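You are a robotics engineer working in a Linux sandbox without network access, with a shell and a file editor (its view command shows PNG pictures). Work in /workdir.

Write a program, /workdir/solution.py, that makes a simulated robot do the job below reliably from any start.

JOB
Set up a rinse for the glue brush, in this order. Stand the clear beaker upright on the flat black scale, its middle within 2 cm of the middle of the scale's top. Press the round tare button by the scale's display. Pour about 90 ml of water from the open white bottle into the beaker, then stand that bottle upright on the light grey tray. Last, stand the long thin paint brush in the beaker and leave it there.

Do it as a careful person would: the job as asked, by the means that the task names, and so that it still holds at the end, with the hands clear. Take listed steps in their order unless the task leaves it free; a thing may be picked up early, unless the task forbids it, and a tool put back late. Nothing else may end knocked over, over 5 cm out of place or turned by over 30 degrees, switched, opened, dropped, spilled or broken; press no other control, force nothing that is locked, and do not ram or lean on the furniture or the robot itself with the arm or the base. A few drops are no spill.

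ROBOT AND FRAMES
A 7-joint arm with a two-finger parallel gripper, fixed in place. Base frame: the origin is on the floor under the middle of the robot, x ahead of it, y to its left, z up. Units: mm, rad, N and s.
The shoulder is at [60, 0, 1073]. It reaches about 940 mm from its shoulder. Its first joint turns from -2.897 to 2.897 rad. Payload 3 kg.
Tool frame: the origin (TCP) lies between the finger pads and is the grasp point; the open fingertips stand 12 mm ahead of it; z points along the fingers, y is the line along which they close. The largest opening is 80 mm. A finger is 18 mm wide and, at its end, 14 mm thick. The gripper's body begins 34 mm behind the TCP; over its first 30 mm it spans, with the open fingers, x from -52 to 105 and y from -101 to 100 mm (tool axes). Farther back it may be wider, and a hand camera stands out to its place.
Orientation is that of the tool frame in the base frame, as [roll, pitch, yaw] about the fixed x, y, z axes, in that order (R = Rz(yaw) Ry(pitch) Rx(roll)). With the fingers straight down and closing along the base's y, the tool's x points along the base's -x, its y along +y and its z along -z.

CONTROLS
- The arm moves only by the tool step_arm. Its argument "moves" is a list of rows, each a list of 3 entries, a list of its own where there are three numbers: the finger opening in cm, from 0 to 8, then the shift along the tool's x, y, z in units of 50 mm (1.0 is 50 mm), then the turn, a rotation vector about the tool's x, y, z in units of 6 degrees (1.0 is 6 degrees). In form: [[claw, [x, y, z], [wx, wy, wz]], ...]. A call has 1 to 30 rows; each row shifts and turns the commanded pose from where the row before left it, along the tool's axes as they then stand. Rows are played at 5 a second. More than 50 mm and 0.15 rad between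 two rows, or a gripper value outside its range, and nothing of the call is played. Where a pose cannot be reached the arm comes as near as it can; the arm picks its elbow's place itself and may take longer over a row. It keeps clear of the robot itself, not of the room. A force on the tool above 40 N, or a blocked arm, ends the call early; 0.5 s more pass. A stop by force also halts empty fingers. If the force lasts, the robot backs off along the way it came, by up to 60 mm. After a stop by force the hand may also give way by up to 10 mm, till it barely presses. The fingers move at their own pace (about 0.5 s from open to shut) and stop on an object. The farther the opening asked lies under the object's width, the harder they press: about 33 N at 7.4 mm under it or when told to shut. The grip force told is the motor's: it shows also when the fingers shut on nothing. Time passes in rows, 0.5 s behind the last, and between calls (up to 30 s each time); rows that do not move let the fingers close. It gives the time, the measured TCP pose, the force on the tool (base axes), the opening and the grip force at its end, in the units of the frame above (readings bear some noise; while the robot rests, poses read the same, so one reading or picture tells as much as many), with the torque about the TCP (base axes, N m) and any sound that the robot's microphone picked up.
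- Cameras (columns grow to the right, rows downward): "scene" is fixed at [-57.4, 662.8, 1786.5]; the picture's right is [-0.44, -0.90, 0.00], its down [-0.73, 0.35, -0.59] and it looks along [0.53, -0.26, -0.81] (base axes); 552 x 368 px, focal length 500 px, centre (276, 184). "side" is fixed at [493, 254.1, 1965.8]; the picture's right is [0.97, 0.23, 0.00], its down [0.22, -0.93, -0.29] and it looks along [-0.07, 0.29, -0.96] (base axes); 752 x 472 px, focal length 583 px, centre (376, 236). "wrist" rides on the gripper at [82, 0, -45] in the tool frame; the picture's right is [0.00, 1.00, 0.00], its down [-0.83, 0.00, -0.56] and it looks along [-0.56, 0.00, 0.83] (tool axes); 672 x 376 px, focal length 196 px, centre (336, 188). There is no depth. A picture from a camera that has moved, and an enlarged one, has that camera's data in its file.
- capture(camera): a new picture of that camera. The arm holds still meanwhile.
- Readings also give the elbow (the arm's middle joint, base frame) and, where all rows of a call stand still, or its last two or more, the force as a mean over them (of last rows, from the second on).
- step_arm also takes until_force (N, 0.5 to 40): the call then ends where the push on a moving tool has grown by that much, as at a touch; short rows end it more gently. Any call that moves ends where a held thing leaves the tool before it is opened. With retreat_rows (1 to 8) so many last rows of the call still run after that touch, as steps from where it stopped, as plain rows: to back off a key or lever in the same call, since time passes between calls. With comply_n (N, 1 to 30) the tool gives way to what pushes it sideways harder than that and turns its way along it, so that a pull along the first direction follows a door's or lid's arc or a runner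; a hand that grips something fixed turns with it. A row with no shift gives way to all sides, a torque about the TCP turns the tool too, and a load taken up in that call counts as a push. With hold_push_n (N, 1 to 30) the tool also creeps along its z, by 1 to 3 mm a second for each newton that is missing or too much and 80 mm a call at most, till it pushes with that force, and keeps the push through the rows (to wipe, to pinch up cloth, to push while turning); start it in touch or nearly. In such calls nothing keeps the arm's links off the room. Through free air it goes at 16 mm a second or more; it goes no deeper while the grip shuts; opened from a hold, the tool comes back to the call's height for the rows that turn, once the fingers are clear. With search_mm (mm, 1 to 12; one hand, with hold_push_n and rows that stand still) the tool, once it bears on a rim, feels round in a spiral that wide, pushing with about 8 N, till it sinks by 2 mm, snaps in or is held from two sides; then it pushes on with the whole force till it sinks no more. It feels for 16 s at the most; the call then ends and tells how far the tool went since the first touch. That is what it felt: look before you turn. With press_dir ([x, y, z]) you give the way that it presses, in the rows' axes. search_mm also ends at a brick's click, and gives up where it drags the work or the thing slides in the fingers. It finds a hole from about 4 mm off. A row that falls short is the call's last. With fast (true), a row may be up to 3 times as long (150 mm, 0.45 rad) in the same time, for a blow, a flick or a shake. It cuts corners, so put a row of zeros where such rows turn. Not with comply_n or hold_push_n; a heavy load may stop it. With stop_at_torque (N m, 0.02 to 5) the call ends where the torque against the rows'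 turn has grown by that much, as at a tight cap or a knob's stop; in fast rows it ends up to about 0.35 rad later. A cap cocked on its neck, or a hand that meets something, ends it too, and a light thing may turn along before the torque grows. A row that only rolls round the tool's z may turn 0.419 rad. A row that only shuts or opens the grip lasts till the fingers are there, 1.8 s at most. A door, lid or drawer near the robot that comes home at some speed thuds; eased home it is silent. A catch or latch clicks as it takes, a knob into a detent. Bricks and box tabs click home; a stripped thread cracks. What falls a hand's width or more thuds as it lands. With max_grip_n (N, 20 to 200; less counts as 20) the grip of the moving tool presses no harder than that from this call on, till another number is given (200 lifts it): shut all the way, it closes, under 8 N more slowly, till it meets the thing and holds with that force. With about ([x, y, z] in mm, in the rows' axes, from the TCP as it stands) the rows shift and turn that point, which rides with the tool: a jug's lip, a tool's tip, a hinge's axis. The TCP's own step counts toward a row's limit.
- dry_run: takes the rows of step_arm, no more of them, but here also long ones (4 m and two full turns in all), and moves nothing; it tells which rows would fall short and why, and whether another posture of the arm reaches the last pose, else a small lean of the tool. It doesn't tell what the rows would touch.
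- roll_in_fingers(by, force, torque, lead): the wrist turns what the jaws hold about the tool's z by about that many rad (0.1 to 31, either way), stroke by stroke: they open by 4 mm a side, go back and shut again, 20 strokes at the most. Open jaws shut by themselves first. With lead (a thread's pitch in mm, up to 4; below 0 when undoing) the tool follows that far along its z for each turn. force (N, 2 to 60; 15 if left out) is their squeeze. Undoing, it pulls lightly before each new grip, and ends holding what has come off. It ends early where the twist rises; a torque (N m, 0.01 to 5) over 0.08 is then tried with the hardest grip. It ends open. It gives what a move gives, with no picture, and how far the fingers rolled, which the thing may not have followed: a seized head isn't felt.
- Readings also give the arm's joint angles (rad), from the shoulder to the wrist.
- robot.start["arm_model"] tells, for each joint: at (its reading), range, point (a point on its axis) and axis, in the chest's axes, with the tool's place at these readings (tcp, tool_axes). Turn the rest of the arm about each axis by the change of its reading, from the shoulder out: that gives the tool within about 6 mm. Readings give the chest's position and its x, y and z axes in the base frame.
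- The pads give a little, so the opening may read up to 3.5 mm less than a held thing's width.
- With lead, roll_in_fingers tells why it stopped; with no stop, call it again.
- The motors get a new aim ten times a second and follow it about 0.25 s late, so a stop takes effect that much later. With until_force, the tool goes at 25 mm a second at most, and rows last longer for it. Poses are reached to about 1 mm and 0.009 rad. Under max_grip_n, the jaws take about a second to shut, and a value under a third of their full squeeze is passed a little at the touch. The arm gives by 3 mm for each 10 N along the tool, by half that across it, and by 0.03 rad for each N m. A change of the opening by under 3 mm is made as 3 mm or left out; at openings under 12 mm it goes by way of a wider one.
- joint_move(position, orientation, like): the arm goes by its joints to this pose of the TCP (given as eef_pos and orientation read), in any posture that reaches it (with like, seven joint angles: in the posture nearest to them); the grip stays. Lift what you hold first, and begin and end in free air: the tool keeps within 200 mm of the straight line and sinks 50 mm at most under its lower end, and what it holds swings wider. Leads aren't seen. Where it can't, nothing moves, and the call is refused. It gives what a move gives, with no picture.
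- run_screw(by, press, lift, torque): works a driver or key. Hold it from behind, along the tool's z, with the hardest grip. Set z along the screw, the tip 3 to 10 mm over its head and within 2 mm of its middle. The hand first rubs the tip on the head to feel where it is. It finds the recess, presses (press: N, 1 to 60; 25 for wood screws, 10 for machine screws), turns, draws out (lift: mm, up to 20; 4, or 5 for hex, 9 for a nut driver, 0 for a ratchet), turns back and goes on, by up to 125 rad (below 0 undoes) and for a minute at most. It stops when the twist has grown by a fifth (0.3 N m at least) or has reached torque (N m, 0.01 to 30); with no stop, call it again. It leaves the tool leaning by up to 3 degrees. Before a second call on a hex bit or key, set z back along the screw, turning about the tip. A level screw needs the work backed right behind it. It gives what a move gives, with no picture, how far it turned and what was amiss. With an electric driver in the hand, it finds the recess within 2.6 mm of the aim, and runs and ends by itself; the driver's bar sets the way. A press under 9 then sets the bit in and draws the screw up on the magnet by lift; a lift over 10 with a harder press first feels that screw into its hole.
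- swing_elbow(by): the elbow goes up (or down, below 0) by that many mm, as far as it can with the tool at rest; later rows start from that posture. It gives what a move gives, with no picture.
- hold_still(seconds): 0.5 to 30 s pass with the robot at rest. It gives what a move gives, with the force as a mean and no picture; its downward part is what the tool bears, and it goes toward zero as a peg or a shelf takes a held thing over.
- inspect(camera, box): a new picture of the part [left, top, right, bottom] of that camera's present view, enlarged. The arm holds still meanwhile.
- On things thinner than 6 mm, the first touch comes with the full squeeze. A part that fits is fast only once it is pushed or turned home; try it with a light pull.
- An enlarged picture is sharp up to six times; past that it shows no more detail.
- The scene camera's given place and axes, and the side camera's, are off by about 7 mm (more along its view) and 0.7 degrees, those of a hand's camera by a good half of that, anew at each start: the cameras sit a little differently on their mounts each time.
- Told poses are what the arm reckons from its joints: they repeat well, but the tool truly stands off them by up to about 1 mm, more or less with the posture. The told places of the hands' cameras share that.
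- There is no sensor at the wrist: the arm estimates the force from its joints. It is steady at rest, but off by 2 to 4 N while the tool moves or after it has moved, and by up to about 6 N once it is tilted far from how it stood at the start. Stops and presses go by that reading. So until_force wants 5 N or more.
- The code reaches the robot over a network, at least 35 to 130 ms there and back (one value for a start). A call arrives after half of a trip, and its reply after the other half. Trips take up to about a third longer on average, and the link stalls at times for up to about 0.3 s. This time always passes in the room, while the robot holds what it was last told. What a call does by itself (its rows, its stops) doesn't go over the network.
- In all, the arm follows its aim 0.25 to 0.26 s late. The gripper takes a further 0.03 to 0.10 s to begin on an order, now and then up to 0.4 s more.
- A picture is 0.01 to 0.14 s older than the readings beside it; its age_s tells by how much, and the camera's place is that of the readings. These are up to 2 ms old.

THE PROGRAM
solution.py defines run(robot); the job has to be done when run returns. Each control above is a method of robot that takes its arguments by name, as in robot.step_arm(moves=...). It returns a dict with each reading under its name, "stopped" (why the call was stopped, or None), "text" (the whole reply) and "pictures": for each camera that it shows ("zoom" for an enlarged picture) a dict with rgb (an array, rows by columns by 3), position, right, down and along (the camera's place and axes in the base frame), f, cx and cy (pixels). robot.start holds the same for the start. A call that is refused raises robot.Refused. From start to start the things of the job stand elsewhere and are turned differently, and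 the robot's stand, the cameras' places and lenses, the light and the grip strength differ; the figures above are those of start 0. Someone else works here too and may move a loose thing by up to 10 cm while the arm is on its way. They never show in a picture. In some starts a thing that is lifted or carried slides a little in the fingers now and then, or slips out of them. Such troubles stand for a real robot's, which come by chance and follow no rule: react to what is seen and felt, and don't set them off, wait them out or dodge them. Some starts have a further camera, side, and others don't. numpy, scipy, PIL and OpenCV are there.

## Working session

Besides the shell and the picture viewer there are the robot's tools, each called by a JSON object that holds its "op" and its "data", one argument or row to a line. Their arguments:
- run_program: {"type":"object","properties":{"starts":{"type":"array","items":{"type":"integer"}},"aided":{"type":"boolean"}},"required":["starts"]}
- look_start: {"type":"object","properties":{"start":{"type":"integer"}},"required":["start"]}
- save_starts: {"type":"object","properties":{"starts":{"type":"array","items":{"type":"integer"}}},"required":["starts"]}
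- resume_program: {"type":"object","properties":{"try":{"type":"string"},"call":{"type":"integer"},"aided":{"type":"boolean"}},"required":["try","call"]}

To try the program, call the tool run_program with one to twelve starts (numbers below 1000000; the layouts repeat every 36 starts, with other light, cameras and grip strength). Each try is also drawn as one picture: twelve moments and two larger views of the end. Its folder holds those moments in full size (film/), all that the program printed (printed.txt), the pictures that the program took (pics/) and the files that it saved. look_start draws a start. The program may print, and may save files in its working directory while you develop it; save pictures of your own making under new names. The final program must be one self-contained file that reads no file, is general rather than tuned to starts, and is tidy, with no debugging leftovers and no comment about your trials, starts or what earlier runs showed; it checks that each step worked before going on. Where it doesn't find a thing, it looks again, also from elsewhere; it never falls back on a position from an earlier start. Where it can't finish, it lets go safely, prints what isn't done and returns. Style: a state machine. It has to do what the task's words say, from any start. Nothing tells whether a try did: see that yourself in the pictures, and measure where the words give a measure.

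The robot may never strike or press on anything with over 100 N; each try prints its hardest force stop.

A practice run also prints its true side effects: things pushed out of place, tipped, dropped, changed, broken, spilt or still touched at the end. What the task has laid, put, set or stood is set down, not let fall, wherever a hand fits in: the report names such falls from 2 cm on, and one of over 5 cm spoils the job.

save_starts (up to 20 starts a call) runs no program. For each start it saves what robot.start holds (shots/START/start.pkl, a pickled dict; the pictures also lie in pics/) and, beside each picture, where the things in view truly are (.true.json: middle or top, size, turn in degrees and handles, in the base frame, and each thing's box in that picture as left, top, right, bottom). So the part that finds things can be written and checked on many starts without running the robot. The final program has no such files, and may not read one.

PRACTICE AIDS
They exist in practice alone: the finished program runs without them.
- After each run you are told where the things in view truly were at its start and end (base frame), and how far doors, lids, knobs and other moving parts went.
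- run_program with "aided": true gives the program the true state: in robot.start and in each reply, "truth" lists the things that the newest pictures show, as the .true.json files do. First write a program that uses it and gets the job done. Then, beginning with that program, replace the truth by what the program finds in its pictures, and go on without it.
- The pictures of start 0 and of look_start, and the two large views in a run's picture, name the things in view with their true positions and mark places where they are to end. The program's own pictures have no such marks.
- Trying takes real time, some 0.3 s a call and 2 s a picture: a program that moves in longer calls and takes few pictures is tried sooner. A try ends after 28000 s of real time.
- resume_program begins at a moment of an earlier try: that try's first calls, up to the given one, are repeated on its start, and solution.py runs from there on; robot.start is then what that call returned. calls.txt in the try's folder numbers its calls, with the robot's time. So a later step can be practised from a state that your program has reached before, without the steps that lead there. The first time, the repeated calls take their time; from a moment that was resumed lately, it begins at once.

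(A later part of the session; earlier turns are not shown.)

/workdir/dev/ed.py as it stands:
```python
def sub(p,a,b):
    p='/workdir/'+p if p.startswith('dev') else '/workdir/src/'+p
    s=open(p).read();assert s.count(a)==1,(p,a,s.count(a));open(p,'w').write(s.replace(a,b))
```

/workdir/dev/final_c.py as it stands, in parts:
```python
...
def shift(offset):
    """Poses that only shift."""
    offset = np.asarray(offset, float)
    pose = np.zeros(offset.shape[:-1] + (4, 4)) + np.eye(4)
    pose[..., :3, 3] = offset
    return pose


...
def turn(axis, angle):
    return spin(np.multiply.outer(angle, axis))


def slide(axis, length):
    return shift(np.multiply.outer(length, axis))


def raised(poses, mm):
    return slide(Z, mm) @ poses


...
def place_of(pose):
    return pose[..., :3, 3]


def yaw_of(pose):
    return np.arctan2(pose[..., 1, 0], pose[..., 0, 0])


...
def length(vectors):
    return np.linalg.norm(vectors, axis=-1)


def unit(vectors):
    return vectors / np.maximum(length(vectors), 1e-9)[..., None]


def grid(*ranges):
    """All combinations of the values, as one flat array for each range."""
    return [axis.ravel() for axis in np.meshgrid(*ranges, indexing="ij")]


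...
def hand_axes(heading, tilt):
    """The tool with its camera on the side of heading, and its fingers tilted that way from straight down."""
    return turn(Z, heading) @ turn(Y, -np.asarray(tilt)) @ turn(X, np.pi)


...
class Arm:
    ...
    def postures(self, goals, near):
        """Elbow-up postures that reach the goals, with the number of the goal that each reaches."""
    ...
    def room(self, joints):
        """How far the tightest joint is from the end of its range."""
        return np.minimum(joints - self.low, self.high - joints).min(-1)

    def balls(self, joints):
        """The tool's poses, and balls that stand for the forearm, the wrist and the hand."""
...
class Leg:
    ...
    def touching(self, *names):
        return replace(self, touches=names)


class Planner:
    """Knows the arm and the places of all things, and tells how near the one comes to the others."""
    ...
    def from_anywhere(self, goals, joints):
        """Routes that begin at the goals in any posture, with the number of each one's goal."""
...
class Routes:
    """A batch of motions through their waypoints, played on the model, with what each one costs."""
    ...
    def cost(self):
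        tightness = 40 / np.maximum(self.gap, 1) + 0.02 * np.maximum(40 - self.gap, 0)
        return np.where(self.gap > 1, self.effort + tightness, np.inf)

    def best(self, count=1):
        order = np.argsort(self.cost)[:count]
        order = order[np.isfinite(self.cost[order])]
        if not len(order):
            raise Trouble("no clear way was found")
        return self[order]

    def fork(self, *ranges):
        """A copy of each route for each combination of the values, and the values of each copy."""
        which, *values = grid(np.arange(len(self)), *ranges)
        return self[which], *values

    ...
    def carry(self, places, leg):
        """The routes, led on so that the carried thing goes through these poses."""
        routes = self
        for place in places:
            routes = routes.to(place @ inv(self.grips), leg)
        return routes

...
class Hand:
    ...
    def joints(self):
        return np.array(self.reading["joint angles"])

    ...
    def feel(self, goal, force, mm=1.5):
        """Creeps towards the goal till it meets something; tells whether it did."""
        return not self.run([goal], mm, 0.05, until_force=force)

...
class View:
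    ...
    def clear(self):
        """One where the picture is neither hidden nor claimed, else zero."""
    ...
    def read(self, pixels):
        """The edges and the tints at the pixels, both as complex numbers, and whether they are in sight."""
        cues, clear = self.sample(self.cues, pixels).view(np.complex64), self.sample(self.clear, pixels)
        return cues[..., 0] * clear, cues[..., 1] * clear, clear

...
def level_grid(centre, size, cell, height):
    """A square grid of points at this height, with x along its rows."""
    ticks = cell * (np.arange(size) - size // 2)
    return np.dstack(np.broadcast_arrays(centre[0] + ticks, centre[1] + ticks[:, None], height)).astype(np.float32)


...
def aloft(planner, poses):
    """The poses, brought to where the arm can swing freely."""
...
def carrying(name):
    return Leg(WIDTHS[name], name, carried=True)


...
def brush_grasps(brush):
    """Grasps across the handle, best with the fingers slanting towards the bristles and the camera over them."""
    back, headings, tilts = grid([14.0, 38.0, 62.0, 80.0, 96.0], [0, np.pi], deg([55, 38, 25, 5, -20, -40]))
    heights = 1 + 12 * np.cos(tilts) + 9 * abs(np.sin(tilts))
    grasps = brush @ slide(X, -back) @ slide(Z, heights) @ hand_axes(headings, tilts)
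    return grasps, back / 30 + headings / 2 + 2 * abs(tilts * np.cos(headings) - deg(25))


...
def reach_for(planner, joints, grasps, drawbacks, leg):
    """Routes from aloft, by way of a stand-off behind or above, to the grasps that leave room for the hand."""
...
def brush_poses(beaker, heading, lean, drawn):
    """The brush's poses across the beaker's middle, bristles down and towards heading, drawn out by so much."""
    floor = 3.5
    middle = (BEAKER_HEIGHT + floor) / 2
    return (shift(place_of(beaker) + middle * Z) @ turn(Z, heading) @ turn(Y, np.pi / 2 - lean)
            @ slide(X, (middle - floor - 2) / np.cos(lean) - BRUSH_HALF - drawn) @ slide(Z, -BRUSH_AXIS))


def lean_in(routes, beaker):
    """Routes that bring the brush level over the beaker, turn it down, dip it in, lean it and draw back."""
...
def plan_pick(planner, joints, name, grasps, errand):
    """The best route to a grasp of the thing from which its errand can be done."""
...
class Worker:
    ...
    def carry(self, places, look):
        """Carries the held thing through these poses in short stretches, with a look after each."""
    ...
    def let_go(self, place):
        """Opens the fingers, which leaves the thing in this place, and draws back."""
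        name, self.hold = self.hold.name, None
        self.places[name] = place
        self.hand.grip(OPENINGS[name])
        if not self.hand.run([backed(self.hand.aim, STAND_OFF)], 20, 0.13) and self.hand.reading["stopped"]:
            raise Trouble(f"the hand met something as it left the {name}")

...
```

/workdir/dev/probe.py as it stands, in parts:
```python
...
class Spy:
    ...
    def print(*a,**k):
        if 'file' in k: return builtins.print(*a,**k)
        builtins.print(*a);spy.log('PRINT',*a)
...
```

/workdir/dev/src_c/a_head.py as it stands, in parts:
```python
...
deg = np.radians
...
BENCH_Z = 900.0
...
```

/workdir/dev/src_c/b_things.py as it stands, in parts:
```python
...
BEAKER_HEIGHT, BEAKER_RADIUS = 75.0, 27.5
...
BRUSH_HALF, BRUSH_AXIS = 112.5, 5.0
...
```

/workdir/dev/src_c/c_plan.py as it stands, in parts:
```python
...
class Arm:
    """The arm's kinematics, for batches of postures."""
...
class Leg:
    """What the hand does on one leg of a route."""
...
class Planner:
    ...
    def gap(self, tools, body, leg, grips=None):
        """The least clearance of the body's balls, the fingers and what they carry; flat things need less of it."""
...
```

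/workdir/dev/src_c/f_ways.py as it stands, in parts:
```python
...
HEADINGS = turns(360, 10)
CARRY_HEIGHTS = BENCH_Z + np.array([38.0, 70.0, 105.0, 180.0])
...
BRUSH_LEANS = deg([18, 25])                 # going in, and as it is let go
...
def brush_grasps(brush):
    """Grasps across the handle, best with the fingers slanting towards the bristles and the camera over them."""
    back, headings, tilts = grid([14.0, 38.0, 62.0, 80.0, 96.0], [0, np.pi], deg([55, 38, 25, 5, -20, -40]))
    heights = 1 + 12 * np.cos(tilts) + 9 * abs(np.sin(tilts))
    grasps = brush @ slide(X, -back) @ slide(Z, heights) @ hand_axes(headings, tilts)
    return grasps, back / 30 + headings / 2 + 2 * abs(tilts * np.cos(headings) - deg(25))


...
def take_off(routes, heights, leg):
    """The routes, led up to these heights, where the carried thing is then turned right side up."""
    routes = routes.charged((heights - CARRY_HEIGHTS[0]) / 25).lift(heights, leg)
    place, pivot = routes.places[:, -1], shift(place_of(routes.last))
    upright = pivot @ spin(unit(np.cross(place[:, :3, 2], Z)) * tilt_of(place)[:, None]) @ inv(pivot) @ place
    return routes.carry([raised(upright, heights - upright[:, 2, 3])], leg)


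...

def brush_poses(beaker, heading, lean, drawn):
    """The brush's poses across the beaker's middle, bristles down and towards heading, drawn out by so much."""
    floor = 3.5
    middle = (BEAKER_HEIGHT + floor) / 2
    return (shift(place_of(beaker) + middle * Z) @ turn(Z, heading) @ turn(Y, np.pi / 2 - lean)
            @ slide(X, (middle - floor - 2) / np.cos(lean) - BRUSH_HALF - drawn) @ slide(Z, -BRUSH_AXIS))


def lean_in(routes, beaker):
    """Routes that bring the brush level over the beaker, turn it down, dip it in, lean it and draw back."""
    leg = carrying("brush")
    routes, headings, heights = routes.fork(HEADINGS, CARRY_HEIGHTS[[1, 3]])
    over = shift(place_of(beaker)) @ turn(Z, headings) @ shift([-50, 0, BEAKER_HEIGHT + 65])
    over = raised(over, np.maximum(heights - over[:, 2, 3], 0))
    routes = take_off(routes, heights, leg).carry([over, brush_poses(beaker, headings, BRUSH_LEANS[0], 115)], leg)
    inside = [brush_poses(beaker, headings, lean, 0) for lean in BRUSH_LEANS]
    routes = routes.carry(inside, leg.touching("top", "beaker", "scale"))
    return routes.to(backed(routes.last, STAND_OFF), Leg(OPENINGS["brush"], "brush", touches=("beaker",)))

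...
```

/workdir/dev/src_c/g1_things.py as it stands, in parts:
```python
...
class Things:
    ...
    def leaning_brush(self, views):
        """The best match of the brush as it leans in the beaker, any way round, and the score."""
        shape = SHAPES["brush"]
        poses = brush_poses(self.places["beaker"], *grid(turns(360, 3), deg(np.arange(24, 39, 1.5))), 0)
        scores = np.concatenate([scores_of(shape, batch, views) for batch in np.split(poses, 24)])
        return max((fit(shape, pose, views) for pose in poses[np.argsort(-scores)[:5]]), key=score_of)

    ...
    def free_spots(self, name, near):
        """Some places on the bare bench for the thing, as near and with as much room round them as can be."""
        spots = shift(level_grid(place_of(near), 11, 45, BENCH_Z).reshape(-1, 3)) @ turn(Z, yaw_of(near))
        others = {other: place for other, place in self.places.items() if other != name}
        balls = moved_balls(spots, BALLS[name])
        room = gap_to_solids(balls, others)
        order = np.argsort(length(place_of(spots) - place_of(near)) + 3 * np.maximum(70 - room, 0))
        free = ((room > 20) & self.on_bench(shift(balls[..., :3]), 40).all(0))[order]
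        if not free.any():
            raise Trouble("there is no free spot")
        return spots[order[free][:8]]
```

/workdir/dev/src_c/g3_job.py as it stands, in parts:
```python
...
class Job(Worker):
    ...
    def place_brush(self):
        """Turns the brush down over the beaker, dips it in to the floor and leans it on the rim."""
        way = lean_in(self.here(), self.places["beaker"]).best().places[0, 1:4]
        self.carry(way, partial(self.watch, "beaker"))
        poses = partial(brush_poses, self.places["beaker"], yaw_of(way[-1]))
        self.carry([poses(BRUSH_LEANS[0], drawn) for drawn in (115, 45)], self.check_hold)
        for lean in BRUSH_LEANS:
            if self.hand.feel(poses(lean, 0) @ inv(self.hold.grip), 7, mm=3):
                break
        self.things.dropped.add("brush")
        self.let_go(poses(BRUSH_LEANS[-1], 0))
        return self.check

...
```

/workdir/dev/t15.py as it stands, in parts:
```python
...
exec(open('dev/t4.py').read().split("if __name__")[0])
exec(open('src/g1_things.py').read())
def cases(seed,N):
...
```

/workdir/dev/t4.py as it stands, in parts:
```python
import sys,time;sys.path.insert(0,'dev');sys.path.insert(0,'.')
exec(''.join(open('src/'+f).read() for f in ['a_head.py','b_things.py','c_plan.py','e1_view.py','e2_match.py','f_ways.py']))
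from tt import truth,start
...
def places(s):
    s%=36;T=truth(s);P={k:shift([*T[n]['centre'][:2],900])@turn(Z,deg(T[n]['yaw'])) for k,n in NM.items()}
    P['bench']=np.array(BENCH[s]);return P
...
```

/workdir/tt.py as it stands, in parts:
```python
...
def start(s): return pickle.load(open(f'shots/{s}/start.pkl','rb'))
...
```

```bash
cd /workdir; cat > dev/x2.py <<'EOF'
exec(open('dev/t4.py').read().split("if __name__")[0])
back,hd,tl=grid([14.0, 38.0, 62.0, 80.0, 96.0], [0, np.pi], deg([55, 38, 25, 5, -20, -40]))
fam={'over':hd==0,'hs+':(hd>0)&(tl<0),'hs-':(hd>0)&(tl>0),'all':hd>=0}
def desc(r):
    g=r.grips[0];b=g[:3,0];return f"c{r.cost[0]:.1f} g{r.gap[0]:.0f} b{-inv(g)[0,3]:.0f} {'O' if b[0]>0 else 'H'}{np.degrees(np.arcsin(b[2])):.0f}"
for s in range(int(sys.argv[1]),36,2):
    st=start(s);P=places(s);pl=Planner(Arm(st),P);q=np.array(st['joint angles']);out=[]
    P['beaker']=raised(P['scale'],18);P['bottle']=raised(P['tray'],7)
    q=pl.from_anywhere(aloft(pl,P['tray']@shift([0,0,0])@np.eye(4))[None]@np.eye(4)*1 if 0 else aloft(pl,(shift(place_of(P['tray']))@hand_axes(np.arctan2(P['tray'][1,3],P['tray'][0,3]-60)+np.pi-deg(70),deg(15)))[None]),q)[0].best().first[0]
    for k,m in fam.items():
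        if k!='all' and k!='over' and 'O' in out[0] and float(out[0].split()[1][1:])<5: continue
        try: out.append(k+' '+desc(plan_pick(pl,q,'brush',lambda p:[a[m] for a in brush_grasps(p)],lambda r:lean_in(r,P['beaker']))))
        except Trouble as e: out.append(k+' FAIL')
    print(s,' | '.join(out),flush=True)
EOF
export OMP_NUM_THREADS=1 OPENBLAS_NUM_THREADS=1; (python dev/x2.py 0 > /tmp/x0.txt 2>&1 & python dev/x2.py 1 > /tmp/x1.txt 2>&1; wait); cat /tmp/x0.txt /tmp/x1.txt | sort -n
```

```text
0 over c4.6 g33 b14 O25 | all c4.6 g33 b14 O25
1 over c9.6 g25 b14 O25 | hs+ c12.0 g23 b14 H20 | hs- c13.2 g27 b38 H-5 | all c9.6 g25 b14 O25
2 over c4.9 g33 b14 O25 | all c4.9 g33 b14 O25
3 over c9.7 g25 b14 O25 | hs+ c12.2 g22 b14 H20 | hs- c13.6 g24 b38 H-5 | all c9.7 g25 b14 O25
4 over c9.3 g35 b14 O25 | hs+ c11.9 g23 b14 H20 | hs- c12.1 g36 b38 H-5 | all c9.3 g35 b14 O25
5 over c10.8 g25 b14 O25 | hs+ c11.5 g23 b14 H20 | hs- c12.7 g25 b38 H-5 | all c10.8 g25 b14 O25
6 over c4.9 g33 b14 O25 | all c4.9 g33 b14 O25
7 over c10.4 g24 b38 O25 | hs+ c22.8 g3 b14 H20 | hs- c19.8 g7 b62 H-5 | all c10.4 g24 b38 O25
8 over c9.7 g25 b14 O25 | hs+ c12.8 g23 b14 H20 | hs- c14.4 g25 b38 H-5 | all c9.7 g25 b14 O25
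9 over FAIL | hs+ FAIL | hs- c15.5 g16 b38 H-25 | all c15.5 g16 b38 H-25
10 over c9.8 g25 b14 O25 | hs+ FAIL | hs- c15.1 g16 b38 H-25 | all c9.8 g25 b14 O25
11 over c11.5 g25 b14 O25 | hs+ c11.9 g23 b14 H20 | hs- c13.2 g25 b38 H-5 | all c11.5 g25 b14 O25
12 over c9.9 g25 b14 O25 | hs+ FAIL | hs- c13.7 g16 b14 H-5 | all c9.9 g25 b14 O25
13 over c9.4 g25 b14 O25 | hs+ c12.4 g23 b14 H20 | hs- c13.8 g25 b38 H-5 | all c9.4 g25 b14 O25
14 over FAIL | hs+ FAIL | hs- c13.6 g16 b14 H-5 | all c13.6 g16 b14 H-5
15 over c10.2 g35 b14 O25 | hs+ c11.4 g23 b14 H20 | hs- c12.4 g36 b38 H-5 | all c10.2 g35 b14 O25
16 over c4.3 g33 b14 O25 | all c4.3 g33 b14 O25
17 over c10.6 g19 b14 O5 | hs+ FAIL | hs- c14.3 g16 b14 H-5 | all c10.6 g19 b14 O5
18 over c6.0 g18 b14 O25 | hs+ FAIL | hs- c11.8 g9 b14 H-5 | all c6.0 g18 b14 O25
19 over c4.6 g29 b14 O25 | all c4.6 g29 b14 O25
20 over c10.1 g25 b14 O25 | hs+ c12.3 g23 b14 H20 | hs- c13.6 g26 b38 H-5 | all c10.1 g25 b14 O25
21 over c11.0 g33 b62 O25 | hs+ FAIL | hs- c17.8 g13 b96 H-25 | all c11.0 g33 b62 O25
22 over c9.6 g25 b14 O25 | hs+ c12.0 g23 b14 H20 | hs- c13.3 g25 b38 H-5 | all c9.6 g25 b14 O25
23 over c5.3 g33 b14 O25 | hs+ c9.3 g23 b14 H20 | hs- c8.0 g31 b38 H-5 | all c5.3 g33 b14 O25
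24 over c11.7 g21 b14 O38 | hs+ c11.9 g23 b14 H20 | hs- c12.8 g36 b38 H-5 | all c11.7 g21 b14 O38
25 over c6.9 g16 b14 O25 | hs+ FAIL | hs- c8.1 g31 b38 H-5 | all c6.9 g16 b14 O25
26 over c4.3 g33 b14 O25 | all c4.3 g33 b14 O25
27 over FAIL | hs+ FAIL | hs- c15.5 g16 b38 H-25 | all c15.5 g16 b38 H-25
28 over c7.6 g14 b14 O25 | hs+ c8.3 g14 b14 H20 | hs- c9.0 g14 b14 H-5 | all c7.4 g15 b14 O25
29 over c6.3 g28 b62 O25 | hs+ c9.5 g23 b62 H20 | hs- c11.1 g24 b80 H-5 | all c6.3 g28 b62 O25
30 over c7.0 g19 b14 O5 | hs+ FAIL | hs- c9.8 g16 b14 H-5 | all c7.0 g19 b14 O5
31 over c10.3 g21 b14 O25 | hs+ c12.1 g23 b14 H20 | hs- c13.4 g25 b38 H-5 | all c10.3 g21 b14 O25
32 over c20.9 g3 b96 O-20 | hs+ FAIL | hs- c11.9 g16 b38 H-25 | all c12.7 g16 b38 H-25
33 over c4.8 g33 b14 O25 | all c4.8 g33 b14 O25
34 over c10.1 g26 b14 O25 | hs+ c11.4 g23 b14 H20 | hs- c12.5 g26 b38 H-5 | all c10.1 g26 b14 O25
35 over c5.3 g23 b14 O25 | hs+ c7.9 g19 b14 H20 | hs- c9.0 g23 b38 H-5 | all c5.3 g23 b14 O25
```

```bash
cd /workdir; cat > dev/x3.py <<'EOF'
exec(open('dev/t4.py').read().split("if __name__")[0])
back,hd,tl=grid([14.0, 38.0, 62.0, 80.0, 96.0], [0, np.pi], deg([55, 38, 25, 5, -20, -40]))
TO=Routes.to;log=[]
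def to(s,g,l):
    r=TO(s,g,l);log.append(f"{int((np.isfinite(r.effort)&(r.gap>1)).sum())}(e{int(np.isinf(r.effort).sum())})");return r
Routes.to=to
for s in (9,14,27,32):
    st=start(s);P=places(s);pl=Planner(Arm(st),P);q=np.array(st['joint angles']);out=[]
    P['beaker']=raised(P['scale'],18);P['bottle']=raised(P['tray'],7)
    print(s,'brush',place_of(P['brush']),np.degrees(yaw_of(P['brush'])).round(),'beaker',place_of(P['beaker']),'bottle',place_of(P['bottle']),'shoulder',pl.arm.shoulder)
    log.clear();g,d=[a[hd==0] for a in brush_grasps(P['brush'])]
    r=reach_for(pl,q,g,d,Leg(40,'brush',touches=('top',)));print(len(r),log);r=r.best(144)
    print(Counter((round(-inv(x)[0,3]),round(np.degrees(np.arcsin(x[2,0])))) for x in r.grips));print(r.joints[:4],r.cost[:4])
    log.clear();e=lean_in(r[:24],P['beaker']);print(len(e),log)
    # is the end pose reachable at all with an over grip?
    for b,t in ((14,25),(38,25),(38,38),(62,25),(62,38),(62,5),(80,25),(96,25),(96,5),(96,-20)):
        k=np.flatnonzero((back==b)&(hd==0)&(abs(tl-deg(t))<1e-6))[0];grip=inv(brush_grasps(P['brush'])[0][k])@P['brush']
        goals=brush_poses(P['beaker'],HEADINGS,np.full(36,BRUSH_LEANS[0]),0)@inv(grip)
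        J,w=pl.arm.postures(goals,q)
        if len(w):
            gp=pl.gap(*pl.arm.balls(J),carrying('brush').touching('top','beaker','scale'),np.tile(grip,(len(J),1,1)))
            print('  ',b,t,len(w),(gp>1).sum(),sorted(set(np.degrees(HEADINGS[w[gp>1]]).round().astype(int).tolist())),f'{gp.max():.0f}',J[gp.argmax()])
EOF
python dev/x3.py
```

```text
9 brush [110. 601. 900.] 180.0 beaker [722. 402. 918.] bottle [341. 522. 907.] shoulder [  59.8    0.1 1073. ]
82 ['78(e0)', '72(e4)']
Counter({(14, 38): 8, (14, 25): 6, (14, 5): 6, (38, 25): 6, (80, 5): 6, (96, 5): 6, (38, 5): 4, (62, 5): 4, (38, 38): 4, (62, 25): 4, (62, -20): 4, (80, -20): 4, (96, -20): 4, (14, -20): 2, (38, -20): 2, (80, 25): 2})
[[ 1.2  0.4  0.1  1.9  0.5  1.   1.1]
 [ 0.6  0.6  0.8  1.9  0.1  0.9  1.3]
 [ 0.5  0.6  0.9  1.9 -0.1  0.9  1.4]
 [ 1.2  0.4  0.1  1.9  0.5  0.9  1.1]] [2.5 2.6 2.6 2.8]
1728 ['1728(e0)', '1728(e0)', '206(e662)', '0(e868)', '0(e868)', '0(e868)', '0(e868)']
   14 25 122 122 [120, 130, 140, 150, 160, 170, 180, 190, 200, 210, 220, 230, 240, 250, 260, 270, 280, 290, 300] 47 [ 0.2  0.9  0.8  1.2 -1.4  1.5  1.8]
   38 25 120 120 [120, 130, 140, 150, 160, 170, 180, 190, 200, 210, 220, 230, 240, 250, 260, 270, 280, 290, 300] 55 [ 0.2  0.8  0.8  1.3 -1.4  1.3  1.7]
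   38 38 103 103 [120, 130, 140, 150, 160, 170, 180, 190, 200, 210, 220, 230, 240, 250, 260, 270, 280, 290, 300] 76 [ 0.5  0.8  0.3  0.9 -0.8  1.5  1.7]
   62 25 119 119 [120, 130, 140, 150, 160, 170, 180, 190, 200, 210, 220, 230, 240, 250, 260, 270, 280, 290, 300] 69 [ 0.3  0.9  0.7  0.9 -1.4  1.7  1.8]
   62 38 100 100 [120, 130, 140, 150, 160, 170, 180, 190, 200, 210, 220, 230, 240, 250, 260, 270, 280, 290, 300] 92 [ 0.1  0.7  0.8  1.3 -1.1  1.1  1.2]
   62 5 119 119 [120, 130, 140, 150, 160, 170, 180, 190, 200, 210, 220, 230, 240, 250, 260, 270, 280, 290, 300] 29 [ 0.2  0.6  0.4  1.5 -1.8  0.6  1.8]
   80 25 103 103 [130, 140, 150, 160, 170, 180, 190, 200, 210, 220, 230, 240, 250, 260, 270, 280, 290, 300] 81 [ 0.3  0.9  0.7  0.9 -1.4  1.7  1.7]
   96 25 106 106 [130, 140, 150, 160, 170, 180, 190, 200, 210, 220, 230, 240, 250, 260, 270, 280, 290, 300] 94 [ 0.   0.7  0.8  1.4 -1.3  0.8  1.2]
   96 5 128 128 [120, 130, 140, 150, 160, 170, 180, 190, 200, 210, 220, 230, 240, 250, 260, 270, 280, 290, 300] 54 [ 0.6  1.2  0.6  0.5 -1.7  1.9  1.7]
   96 -20 52 52 [120, 130, 140, 150, 160, 190, 200, 230, 240, 250, 260, 270, 280, 290, 300] 15 [ 0.6  1.2  0.6  0.7 -2.1  2.   1.8]
14 brush [ 92. 561. 900.] 139.0 beaker [714. 382. 918.] bottle [292. 499. 907.] shoulder [  59.9    0.1 1073.1]
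50 ['47(e0)', '35(e12)']
Counter({(14, 38): 8, (38, 38): 6, (80, 25): 6, (14, 25): 4, (38, 25): 4, (62, 25): 4, (62, 38): 3})
[[0.6 0.3 0.9 2.4 0.4 0.4 1.8]
 [1.3 0.2 0.1 2.3 0.8 0.5 1.5]
 [0.5 0.3 0.9 2.4 0.4 0.4 1.8]
 [1.3 0.2 0.1 2.3 0.8 0.5 1.5]] [2.2 2.3 2.5 2.6]
1728 ['1728(e0)', '1728(e0)', '141(e739)', '12(e868)', '10(e870)', '10(e870)', '0(e880)']
   14 25 131 131 [110, 120, 130, 140, 150, 160, 170, 180, 190, 200, 210, 220, 230, 240, 250, 260, 270, 280, 290, 300, 310] 47 [ 0.3  1.   0.7  0.9 -1.4  1.8  2. ]
   38 25 127 127 [110, 120, 130, 140, 150, 160, 170, 180, 190, 200, 210, 220, 230, 240, 250, 260, 270, 280, 290, 300, 310] 55 [ 0.2  0.8  0.8  1.3 -1.4  1.4  1.8]
   38 38 117 117 [110, 120, 130, 140, 150, 160, 170, 180, 190, 200, 210, 220, 230, 240, 250, 260, 270, 280, 290, 300, 310] 76 [ 0.4  0.7  0.3  1.1 -0.8  1.4  1.7]
   62 25 109 109 [120, 130, 140, 150, 160, 170, 180, 190, 200, 210, 220, 230, 240, 250, 260, 270, 280, 290, 300] 69 [ 0.1  0.7  0.8  1.4 -1.4  1.3  1.7]
   62 38 116 116 [110, 120, 130, 140, 150, 160, 170, 180, 190, 200, 210, 220, 230, 240, 250, 260, 270, 280, 290, 300, 310] 92 [-0.1  0.7  0.8  1.4 -1.1  0.9  1.1]
   62 5 118 118 [120, 130, 140, 150, 160, 170, 180, 190, 200, 210, 220, 230, 240, 250, 260, 270, 280, 290, 300] 29 [-0.   0.6  0.7  1.6 -1.9  0.7  1.9]
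   80 25 118 118 [120, 130, 140, 150, 160, 170, 180, 190, 200, 210, 220, 230, 240, 250, 260, 270, 280, 290, 300] 81 [ 0.3  0.8  0.8  1.1 -1.3  1.6  1.8]
   96 25 113 113 [120, 130, 140, 150, 160, 170, 180, 190, 200, 210, 220, 230, 240, 250, 260, 270, 280, 290, 300] 94 [ 0.   0.7  0.8  1.4 -1.3  1.1  1.5]
   96 5 133 133 [120, 130, 140, 150, 160, 170, 180, 190, 200, 210, 220, 230, 240, 250, 260, 270, 280, 290, 300] 54 [ 0.4  1.   0.7  0.9 -1.7  1.9  1.9]
   96 -20 43 43 [120, 130, 140, 160, 190, 230, 240, 250, 260, 270, 280, 290, 300] 15 [ 0.5  1.   0.6  1.  -2.   2.   1.9]
27 brush [173. 524. 900.] 169.0 beaker [705. 418. 918.] bottle [332. 544. 907.] shoulder [  59.9    0.  1073. ]
30 ['30(e0)', '22(e8)']
Counter({(14, 25): 4, (62, 5): 4, (80, 5): 4, (14, 5): 2, (38, 5): 2, (14, -20): 2, (38, -20): 2, (38, 25): 2})
[[ 0.5  0.3  0.8  2.3 -0.2  0.7  1.6]
 [ 0.5  0.3  0.8  2.3 -0.2  0.7  1.6]
 [ 0.4  0.3  0.8  2.2  0.3  0.8  1.2]
 [ 0.5  0.3  0.8  2.2 -0.2  0.7  1.6]] [2.6 2.9 3.8 3.8]
1584 ['1584(e0)', '1584(e0)', '204(e610)', '32(e782)', '0(e784)', '0(e784)', '0(e784)']
   14 25 121 121 [120, 130, 140, 150, 160, 170, 180, 190, 200, 210, 220, 230, 240, 250, 260, 270, 280, 290, 300] 47 [ 0.1  0.7  0.8  1.5 -1.4  1.   1.6]
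   38 25 114 114 [120, 130, 140, 150, 160, 170, 180, 190, 200, 210, 220, 230, 240, 250, 260, 270, 280, 290, 300] 55 [ 0.2  0.8  0.8  1.3 -1.4  1.3  1.7]
   38 38 105 105 [120, 130, 140, 150, 160, 170, 180, 190, 200, 210, 220, 230, 240, 250, 260, 270, 280, 290, 300, 310] 76 [ 0.1  0.8  0.8  1.3 -1.2  1.2  1.5]
   62 25 120 120 [120, 130, 140, 150, 160, 170, 180, 190, 200, 210, 220, 230, 240, 250, 260, 270, 280, 290, 300] 69 [-0.2  0.8  1.   1.6 -0.8  0.4  0.1]
   62 38 99 99 [120, 130, 140, 150, 160, 170, 180, 190, 200, 210, 220, 230, 240, 250, 260, 270, 280, 290, 300] 92 [ 0.3  0.6  0.4  1.3 -0.8  0.9  1.2]
   62 5 124 124 [120, 130, 140, 150, 160, 170, 180, 190, 200, 210, 220, 230, 240, 250, 260, 270, 280, 290, 300] 29 [ 0.   0.6  0.7  1.6 -1.9  0.8  1.8]
   80 25 113 113 [120, 130, 140, 150, 160, 170, 180, 190, 200, 210, 220, 230, 240, 250, 260, 270, 280, 290, 300] 81 [ 0.   0.6  0.8  1.4 -1.3  0.8  1.3]
   96 25 100 100 [130, 140, 150, 160, 170, 180, 190, 200, 210, 220, 230, 240, 250, 260, 270, 280, 290, 300] 94 [ 0.1  0.7  0.8  1.3 -1.3  1.2  1.5]
   96 5 132 132 [120, 130, 140, 150, 160, 170, 180, 190, 200, 210, 220, 230, 240, 250, 260, 270, 280, 290, 300] 54 [ 0.6  0.8  0.2  1.  -1.3  1.6  1.8]
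   96 -20 51 51 [120, 130, 140, 150, 160, 190, 200, 230, 240, 250, 260, 270, 280, 290, 300] 15 [ 0.6  1.2  0.6  0.7 -2.1  2.   1.8]
32 brush [354. 466. 900.] -134.0 beaker [770. 306. 918.] bottle [236. 593. 907.] shoulder [  60.     0.  1073.1]
80 ['80(e0)', '79(e1)']
Counter({(14, 25): 8, (14, 5): 8, (38, 5): 8, (38, -20): 8, (38, 25): 8, (62, -20): 8, (80, -20): 8, (62, 5): 8, (96, -20): 8, (14, -20): 7})
[[ 0.9  0.5  0.1  1.8  0.   1.3  0.2]
 [ 0.3  0.6  0.8  1.8 -0.3  1.4  0.4]
 [ 0.2  0.7  0.9  1.7 -0.4  1.4  0.5]
 [ 0.5  0.3  0.5  2.1 -0.2  0.9  0.3]] [2.5 2.6 2.7 2.7]
1728 ['1728(e0)', '1728(e0)', '707(e1021)', '22(e1706)', '0(e1708)', '0(e1708)', '0(e1708)']
   14 25 120 120 [110, 120, 130, 140, 150, 160, 170, 180, 190, 200, 210, 220, 230, 240, 250, 260, 270, 280, 290] 47 [ 0.2  1.   0.7  1.  -1.4  1.7  1.9]
   38 25 119 119 [110, 120, 130, 140, 150, 160, 170, 180, 190, 200, 210, 220, 230, 240, 250, 260, 270, 280, 290] 55 [-0.   0.7  0.8  1.4 -1.4  1.2  1.6]
   38 38 109 109 [110, 120, 130, 140, 150, 160, 170, 180, 190, 200, 210, 220, 230, 240, 250, 260, 270, 280, 290] 76 [ 0.1  0.9  0.8  1.  -1.2  1.5  1.7]
   62 25 112 112 [120, 130, 140, 150, 160, 170, 180, 190, 200, 210, 220, 230, 240, 250, 260, 270, 280, 290] 69 [-0.   0.7  0.8  1.3 -1.4  1.2  1.6]
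   62 38 97 97 [120, 130, 140, 150, 160, 170, 180, 190, 200, 210, 220, 230, 240, 250, 260, 270, 280, 290] 92 [-0.2  0.7  0.9  1.4 -1.   0.9  0.9]
   62 5 117 117 [120, 130, 140, 150, 160, 170, 180, 190, 200, 210, 220, 230, 240, 250, 260, 270, 280, 290] 29 [-0.2  0.6  0.7  1.6 -2.   0.6  1.8]
   80 25 109 109 [120, 130, 140, 150, 160, 170, 180, 190, 200, 210, 220, 230, 240, 250, 260, 270, 280, 290] 81 [ 0.1  0.8  0.8  1.  -1.4  1.5  1.7]
   96 25 103 103 [120, 130, 140, 150, 160, 170, 180, 190, 200, 210, 220, 230, 240, 250, 260, 270, 280, 290] 94 [-0.1  0.7  0.8  1.3 -1.3  1.   1.4]
   96 5 124 124 [120, 130, 140, 150, 160, 170, 180, 190, 200, 210, 220, 230, 240, 250, 260, 270, 280, 290] 54 [ 0.5  0.9  0.2  0.9 -1.3  1.6  1.8]
   96 -20 50 50 [120, 130, 140, 150, 160, 180, 190, 220, 230, 240, 250, 260, 270, 280, 290] 15 [ 0.3  1.   0.6  1.  -2.1  1.9  1.9]
```

```bash
cd /workdir; cat > /tmp/e.py <<'EOF'
exec(open('dev/ed.py').read())
sub('f_ways.py', '''def brush_poses(beaker, heading, lean, drawn):
    """The brush's poses across the beaker's middle, bristles down and towards heading, drawn out by so much."""
    floor = 3.5
    middle = (BEAKER_HEIGHT + floor) / 2
    return (shift(place_of(beaker) + middle * Z) @ turn(Z, heading) @ turn(Y, np.pi / 2 - lean)
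            @ slide(X, (middle - floor - 2) / np.cos(lean) - BRUSH_HALF - drawn) @ slide(Z, -BRUSH_AXIS))


def lean_in(routes, beaker):
    """Routes that bring the brush level over the beaker, turn it down, dip it in, lean it and draw back."""
    leg = carrying("brush")
    routes, headings, heights = routes.fork(HEADINGS, CARRY_HEIGHTS[[1, 3]])
    over = shift(place_of(beaker)) @ turn(Z, headings) @ shift([-50, 0, BEAKER_HEIGHT + 65])
    over = raised(over, np.maximum(heights - over[:, 2, 3], 0))
    routes = take_off(routes, heights, leg).carry([over, brush_poses(beaker, headings, BRUSH_LEANS[0], 115)], leg)
    inside = [brush_poses(beaker, headings, lean, 0) for lean in BRUSH_LEANS]
    routes = routes.carry(inside, leg.touching("top", "beaker", "scale"))
''', '''def brush_poses(beaker, heading, lean):
    """The brush's poses as it stands across the beaker's middle, with its bristles towards heading."""
    floor = 3.5
    middle = (BEAKER_HEIGHT + floor) / 2
    return (shift(place_of(beaker) + middle * Z) @ turn(Z, heading) @ turn(Y, np.pi / 2 - lean)
            @ slide(X, (middle - floor - 2) / np.cos(lean) - BRUSH_HALF) @ slide(Z, -BRUSH_AXIS))


def lean_in(routes, beaker):
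    """Routes that bring the brush level to the beaker or short of it, turn it down, dip it in, lean it and leave."""
    leg = carrying("brush")
    routes, headings, heights, short = routes.fork(HEADINGS, CARRY_HEIGHTS[[1, 3]], [0, 220])
    inward = unit((routes.planner.arm.shoulder - place_of(beaker)) * [1, 1, 0])
    level = slide(inward, short) @ shift(place_of(beaker)) @ turn(Z, headings) @ shift([-50, 0, BEAKER_HEIGHT + 65])
    level = raised(level, np.maximum(heights - level[:, 2, 3], 0))
    inside = [brush_poses(beaker, headings, lean) for lean in BRUSH_LEANS]
    routes = take_off(routes, heights, leg).carry([level, raised(inside[0], 110)], leg)
    routes = routes.carry(inside, leg.touching("top", "beaker", "scale"))
''')
sub('f_ways.py','back / 30 + headings / 2 +','back / 30 + 3 * headings +')
sub('g1_things.py',"deg(np.arange(24, 39, 1.5))), 0)","deg(np.arange(24, 39, 1.5))))")
sub('g1_things.py',"level_grid(place_of(near), 11, 45, BENCH_Z)","level_grid(place_of(near), 19, 45, BENCH_Z)")
sub('g3_job.py','''        poses = partial(brush_poses, self.places["beaker"], yaw_of(way[-1]))
        self.carry([poses(BRUSH_LEANS[0], drawn) for drawn in (115, 45)], self.check_hold)
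        for lean in BRUSH_LEANS:
            if self.hand.feel(poses(lean, 0) @ inv(self.hold.grip), 7, mm=3):
                break
        self.things.dropped.add("brush")
        self.let_go(poses(BRUSH_LEANS[-1], 0))
''','''        inside = [brush_poses(self.places["beaker"], yaw_of(way[-1]), lean) for lean in BRUSH_LEANS]
        self.carry(raised(inside[0], [110, 43]), self.check_hold)
        for place in inside:
            if self.hand.feel(place @ inv(self.hold.grip), 7, mm=3):
                break
        self.things.dropped.add("brush")
        self.let_go(inside[-1])
''')
EOF
python /tmp/e.py; grep -n "brush_poses" src/*.py
cat > dev/x4.py <<'EOF'
exec(open('dev/t4.py').read().split("if __name__")[0])
def desc(r):
    g=r.grips[0];b=g[:3,0];W=r.places[0];sh=length(place_of(W[5])[:2]-place_of(W[6])[:2]);return f"c{r.cost[0]:.1f} g{r.gap[0]:.0f} b{-inv(g)[0,3]:.0f} {'O' if b[0]>0 else 'H'}{np.degrees(np.arcsin(b[2])):.0f} z{W[4,2,3]:.0f} short {sh:.0f} head {np.degrees(yaw_of(W[6])):.0f} room {pl.arm.room(r.joints[0]):.2f}"
for s in range(int(sys.argv[1]),36,2):
    st=start(s);P=places(s);pl=Planner(Arm(st),P);q=np.array(st['joint angles']);out=[]
    P['beaker']=raised(P['scale'],18);P['bottle']=raised(P['tray'],7)
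    q=pl.from_anywhere(aloft(pl,(shift(place_of(P['tray']))@hand_axes(np.arctan2(P['tray'][1,3],P['tray'][0,3]-60)+np.pi-deg(70),deg(15)))[None]),q)[0].best().first[0]
    t=time.time()
    try: out.append(desc(plan_pick(pl,q,'brush',brush_grasps,lambda r:lean_in(r,P['beaker']))))
    except Trouble as e: out.append(' FAIL')
    print(s,' | '.join(out),f'{time.time()-t:.0f}s',flush=True)
EOF
export OMP_NUM_THREADS=1 OPENBLAS_NUM_THREADS=1; (python dev/x4.py 0 > /tmp/x0.txt 2>&1 & python dev/x4.py 1 > /tmp/x1.txt 2>&1; wait); cat /tmp/x0.txt /tmp/x1.txt | sort -n
```

```text
src/f_ways.py:130:def brush_poses(beaker, heading, lean):
src/f_ways.py:145:    inside = [brush_poses(beaker, headings, lean) for lean in BRUSH_LEANS]
src/g1_things.py:83:        poses = brush_poses(self.places["beaker"], *grid(turns(360, 3), deg(np.arange(24, 39, 1.5))))
src/g3_job.py:148:        inside = [brush_poses(self.places["beaker"], yaw_of(way[-1]), lean) for lean in BRUSH_LEANS]
0 c4.2 g35 b14 O25 z970 short 209 head 160 room 0.49 4s
1 c7.1 g17 b14 O25 z970 short 225 head 110 room 0.20 4s
2 c4.6 g35 b14 O25 z970 short 216 head -70 room 1.19 5s
3 c8.7 g35 b14 O25 z1080 short 212 head 150 room 0.42 4s
4 c9.3 g35 b14 O25 z1080 short 21 head -60 room 0.89 4s
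5 c10.8 g25 b14 O25 z1080 short 21 head -40 room 1.05 3s
6 c4.5 g35 b14 O25 z970 short 214 head -80 room 1.07 5s
7 c10.3 g24 b38 O25 z1080 short 213 head 140 room 0.63 4s
8 c9.3 g35 b14 O25 z1080 short 223 head -60 room 0.67 5s
9 c8.9 g27 b14 O25 z1080 short 214 head 140 room 0.41 3s
10 c9.8 g25 b14 O25 z1080 short 213 head -90 room 1.36 4s
11 c11.5 g25 b14 O25 z1080 short 21 head -60 room 0.73 3s
12 c9.1 g33 b14 O25 z1080 short 218 head -70 room 0.64 4s
13 c9.3 g25 b14 O25 z1080 short 210 head 140 room 0.47 4s
14 c8.8 g35 b14 O25 z1080 short 214 head 140 room 0.41 3s
15 c10.2 g35 b14 O25 z1080 short 21 head -70 room 1.42 3s
16 c4.0 g35 b14 O25 z970 short 207 head 160 room 0.54 5s
17 c10.6 g19 b14 O5 z1080 short 21 head -70 room 0.49 4s
18 c6.1 g18 b14 O25 z970 short 21 head 100 room 0.34 5s
19 c4.5 g29 b14 O25 z970 short 209 head 150 room 0.43 6s
20 c4.5 g35 b14 O25 z970 short 209 head 150 room 0.50 4s
21 c8.4 g28 b96 O25 z970 short 233 head -10 room 0.60 4s
22 c8.9 g35 b14 O25 z1080 short 214 head 140 room 0.51 3s
23 c5.0 g34 b14 O25 z970 short 214 head -90 room 1.16 5s
24 c7.7 g14 b14 O38 z970 short 220 head -60 room 1.35 3s
25 c6.7 g19 b14 O5 z970 short 217 head -120 room 0.50 5s
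26 c4.0 g35 b14 O25 z970 short 207 head 160 room 0.55 5s
27 c9.9 g18 b14 O25 z1080 short 211 head 150 room 0.48 3s
28 c7.6 g14 b14 O25 z970 short 21 head -40 room 1.12 3s
29 c6.1 g29 b62 O25 z970 short 210 head 150 room 0.50 5s
30 c6.7 g19 b14 O5 z970 short 214 head -80 room 1.10 5s
31 c6.8 g25 b62 O25 z970 short 215 head 140 room 0.36 4s
32 c4.3 g33 b14 O25 z970 short 208 head 150 room 0.59 5s
33 c4.5 g35 b14 O25 z970 short 208 head 160 room 0.46 4s
34 c10.0 g25 b14 O25 z1080 short 216 head -80 room 1.12 4s
35 c5.1 g35 b38 O25 z970 short 211 head 140 room 0.42 5s
```

```bash
cd /workdir; cat > /tmp/e.py <<'EOF'
exec(open('dev/ed.py').read())
sub('f_ways.py','back / 30 + 3 * headings +','(back / 40) ** 2 + 3 * headings +')
EOF
python /tmp/e.py; export OMP_NUM_THREADS=1 OPENBLAS_NUM_THREADS=1; (python dev/x4.py 0 > /tmp/x0.txt 2>&1 & python dev/x4.py 1 > /tmp/x1.txt 2>&1; wait); cat /tmp/x0.txt /tmp/x1.txt | sort -n | grep -v "b14 O25"; grep -n "inspect" runs/038_start589025/calls.txt | awk '{print $1,$2}' | tr '\n' ';'; ls runs/038_start589025/pics | grep zoom.png | tr '\n' ' '
```

```text
7 c10.0 g24 b38 O25 z1080 short 213 head 140 room 0.63 4s
17 c10.3 g19 b14 O5 z1080 short 21 head -70 room 0.49 4s
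21 c8.4 g16 b38 O38 z970 short 240 head 20 room 0.51 4s
24 c7.4 g14 b14 O38 z970 short 220 head -60 room 1.35 3s
25 c6.4 g19 b14 O5 z970 short 217 head -120 room 0.50 6s
29 c6.4 g20 b38 O38 z970 short 207 head 160 room 0.84 5s
30 c6.4 g19 b14 O5 z970 short 214 head -80 room 1.10 5s
31 c6.6 g19 b38 O25 z970 short 218 head 130 room 0.35 3s
35 c4.7 g35 b38 O25 z970 short 211 head 140 room 0.42 5s
74:74 124.9;123:123 172.2;124:124 172.3;125:125 172.4;129:129 174.4;130:130 174.5;131:131 174.6;133:133 176.0;134:134 176.1;135:135 176.2;137:137 178.1;138:138 178.2;139:139 178.3;141:141 180.1;142:142 180.2;143:143 180.3;206:206 257.5;210:210 259.7;214:214 261.7;218:218 263.8;222:222 265.9;226:226 267.9;230:230 270.0;234:234 272.0;235:235 272.1;236:236 272.2;238:238 273.6;242:242 276.3;246:246 278.3;247:247 278.4;248:248 278.5;250:250 280.1;254:254 283.0;258:258 285.1;262:262 287.1;263:263 287.2;264:264 287.3;266:266 289.1;267:267 289.2;268:268 289.3;270:270 290.7;271:271 290.8;272:272 290.9;274:274 292.7;275:275 292.8;276:276 292.9;278:278 294.7;279:279 294.8;280:280 294.8;345:345 372.6;349:349 374.7;353:353 376.7;357:357 378.8;361:361 380.9;365:365 382.9;369:369 385.0;373:373 387.0;377:377 389.1;381:381 391.1;385:385 393.2;389:389 395.3;393:393 397.4;397:397 399.5;401:401 401.5;405:405 403.6;409:409 405.7;413:413 407.8;417:417 409.9;421:421 412.0;424:424 413.0;427:427 414.0;430:430 415.0;433:433 416.0;436:436 419.6;089_zoom.png 143_zoom.png 144_zoom.png 145_zoom.png 149_zoom.png 150_zoom.png 151_zoom.png 153_zoom.png 154_zoom.png 155_zoom.png 157_zoom.png 158_zoom.png 159_zoom.png 162_zoom.png 163_zoom.png 164_zoom.png 233_zoom.png 237_zoom.png 241_zoom.png 245_zoom.png 249_zoom.png 253_zoom.png 257_zoom.png 262_zoom.png 263_zoom.png 264_zoom.png 266_zoom.png 270_zoom.png 274_zoom.png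 275_zoom.png 276_zoom.png 278_zoom.png 282_zoom.png 286_zoom.png 291_zoom.png 292_zoom.png 293_zoom.png 295_zoom.png 296_zoom.png 297_zoom.png 299_zoom.png 300_zoom.png 301_zoom.png 303_zoom.png 304_zoom.png 305_zoom.png 307_zoom.png 308_zoom.png 309_zoom.png 378_zoom.png 382_zoom.png 386_zoom.png 390_zoom.png 394_zoom.png 398_zoom.png 403_zoom.png 407_zoom.png 411_zoom.png 415_zoom.png 419_zoom.png 423_zoom.png 427_zoom.png 431_zoom.png 435_zoom.png 440_zoom.png 444_zoom.png 448_zoom.png 452_zoom.png 456_zoom.png 459_zoom.png 462_zoom.png 465_zoom.png 468_zoom.png 471_zoom.png 
```

View /workdir/runs/038_start589025/film.png

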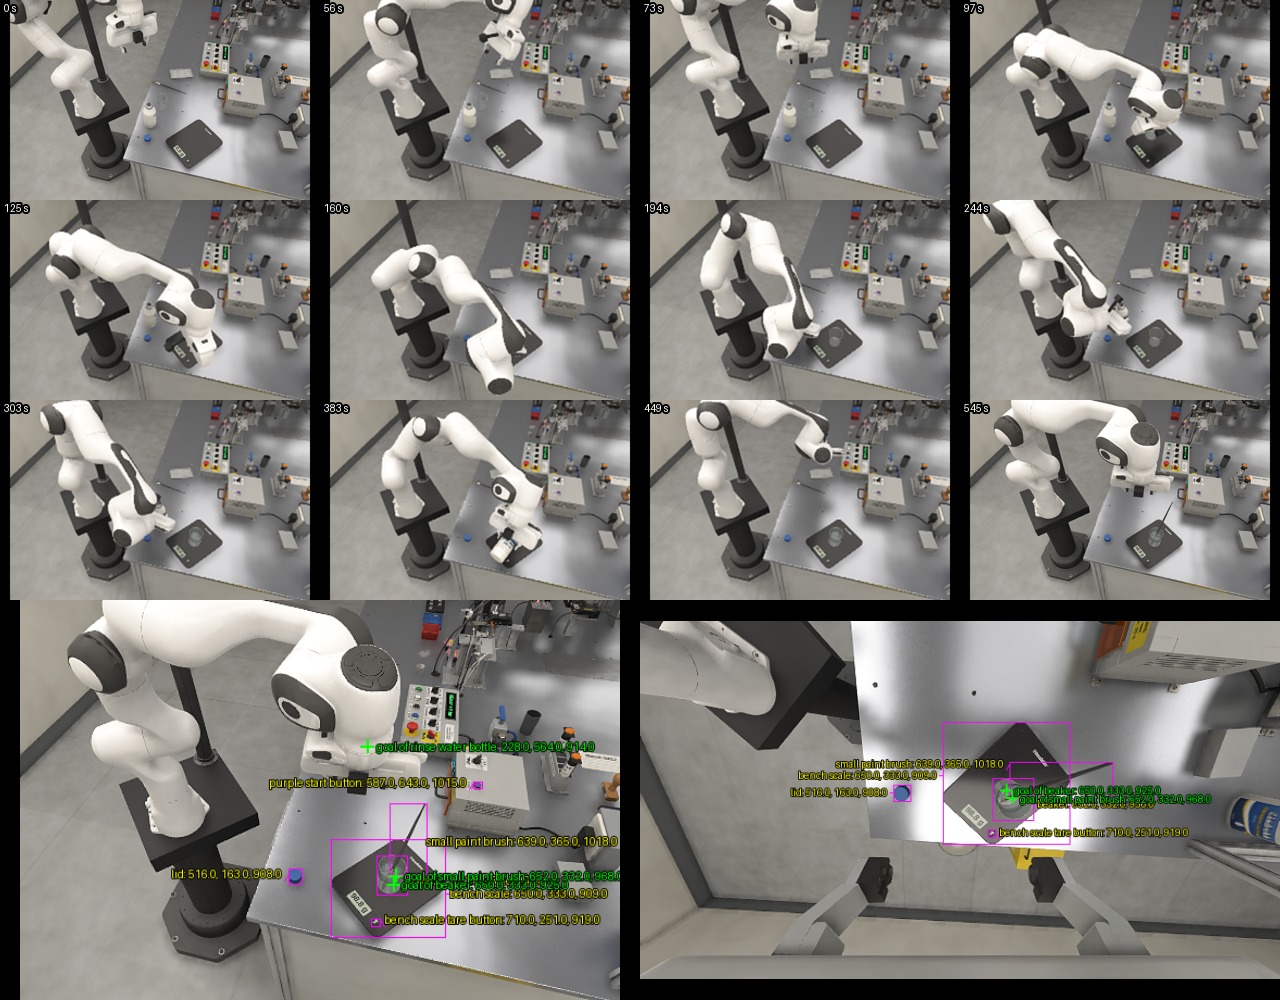

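```bash
cd /workdir; python - <<'EOF'
from PIL import Image, ImageDraw
d='runs/038_start589025/pics/'
L=[143,144,145,149,150,151,157,158,159,162,163,164,233,257,262,263,264,266,291,292,293,299,300,301,307,308,309,378,419,471]
S=Image.new('RGB',(330*6,200*5))
for i,n in enumerate(L):
    im=Image.open(d+f'{n:03d}_zoom.png').convert('RGB').resize((330,200),Image.LANCZOS);ImageDraw.Draw(im).text((5,5),str(n),fill=(255,0,0));S.paste(im,((i%6)*330,(i//6)*200))
S.save('dev/out.png')
EOF
```

```text
(no output)
```

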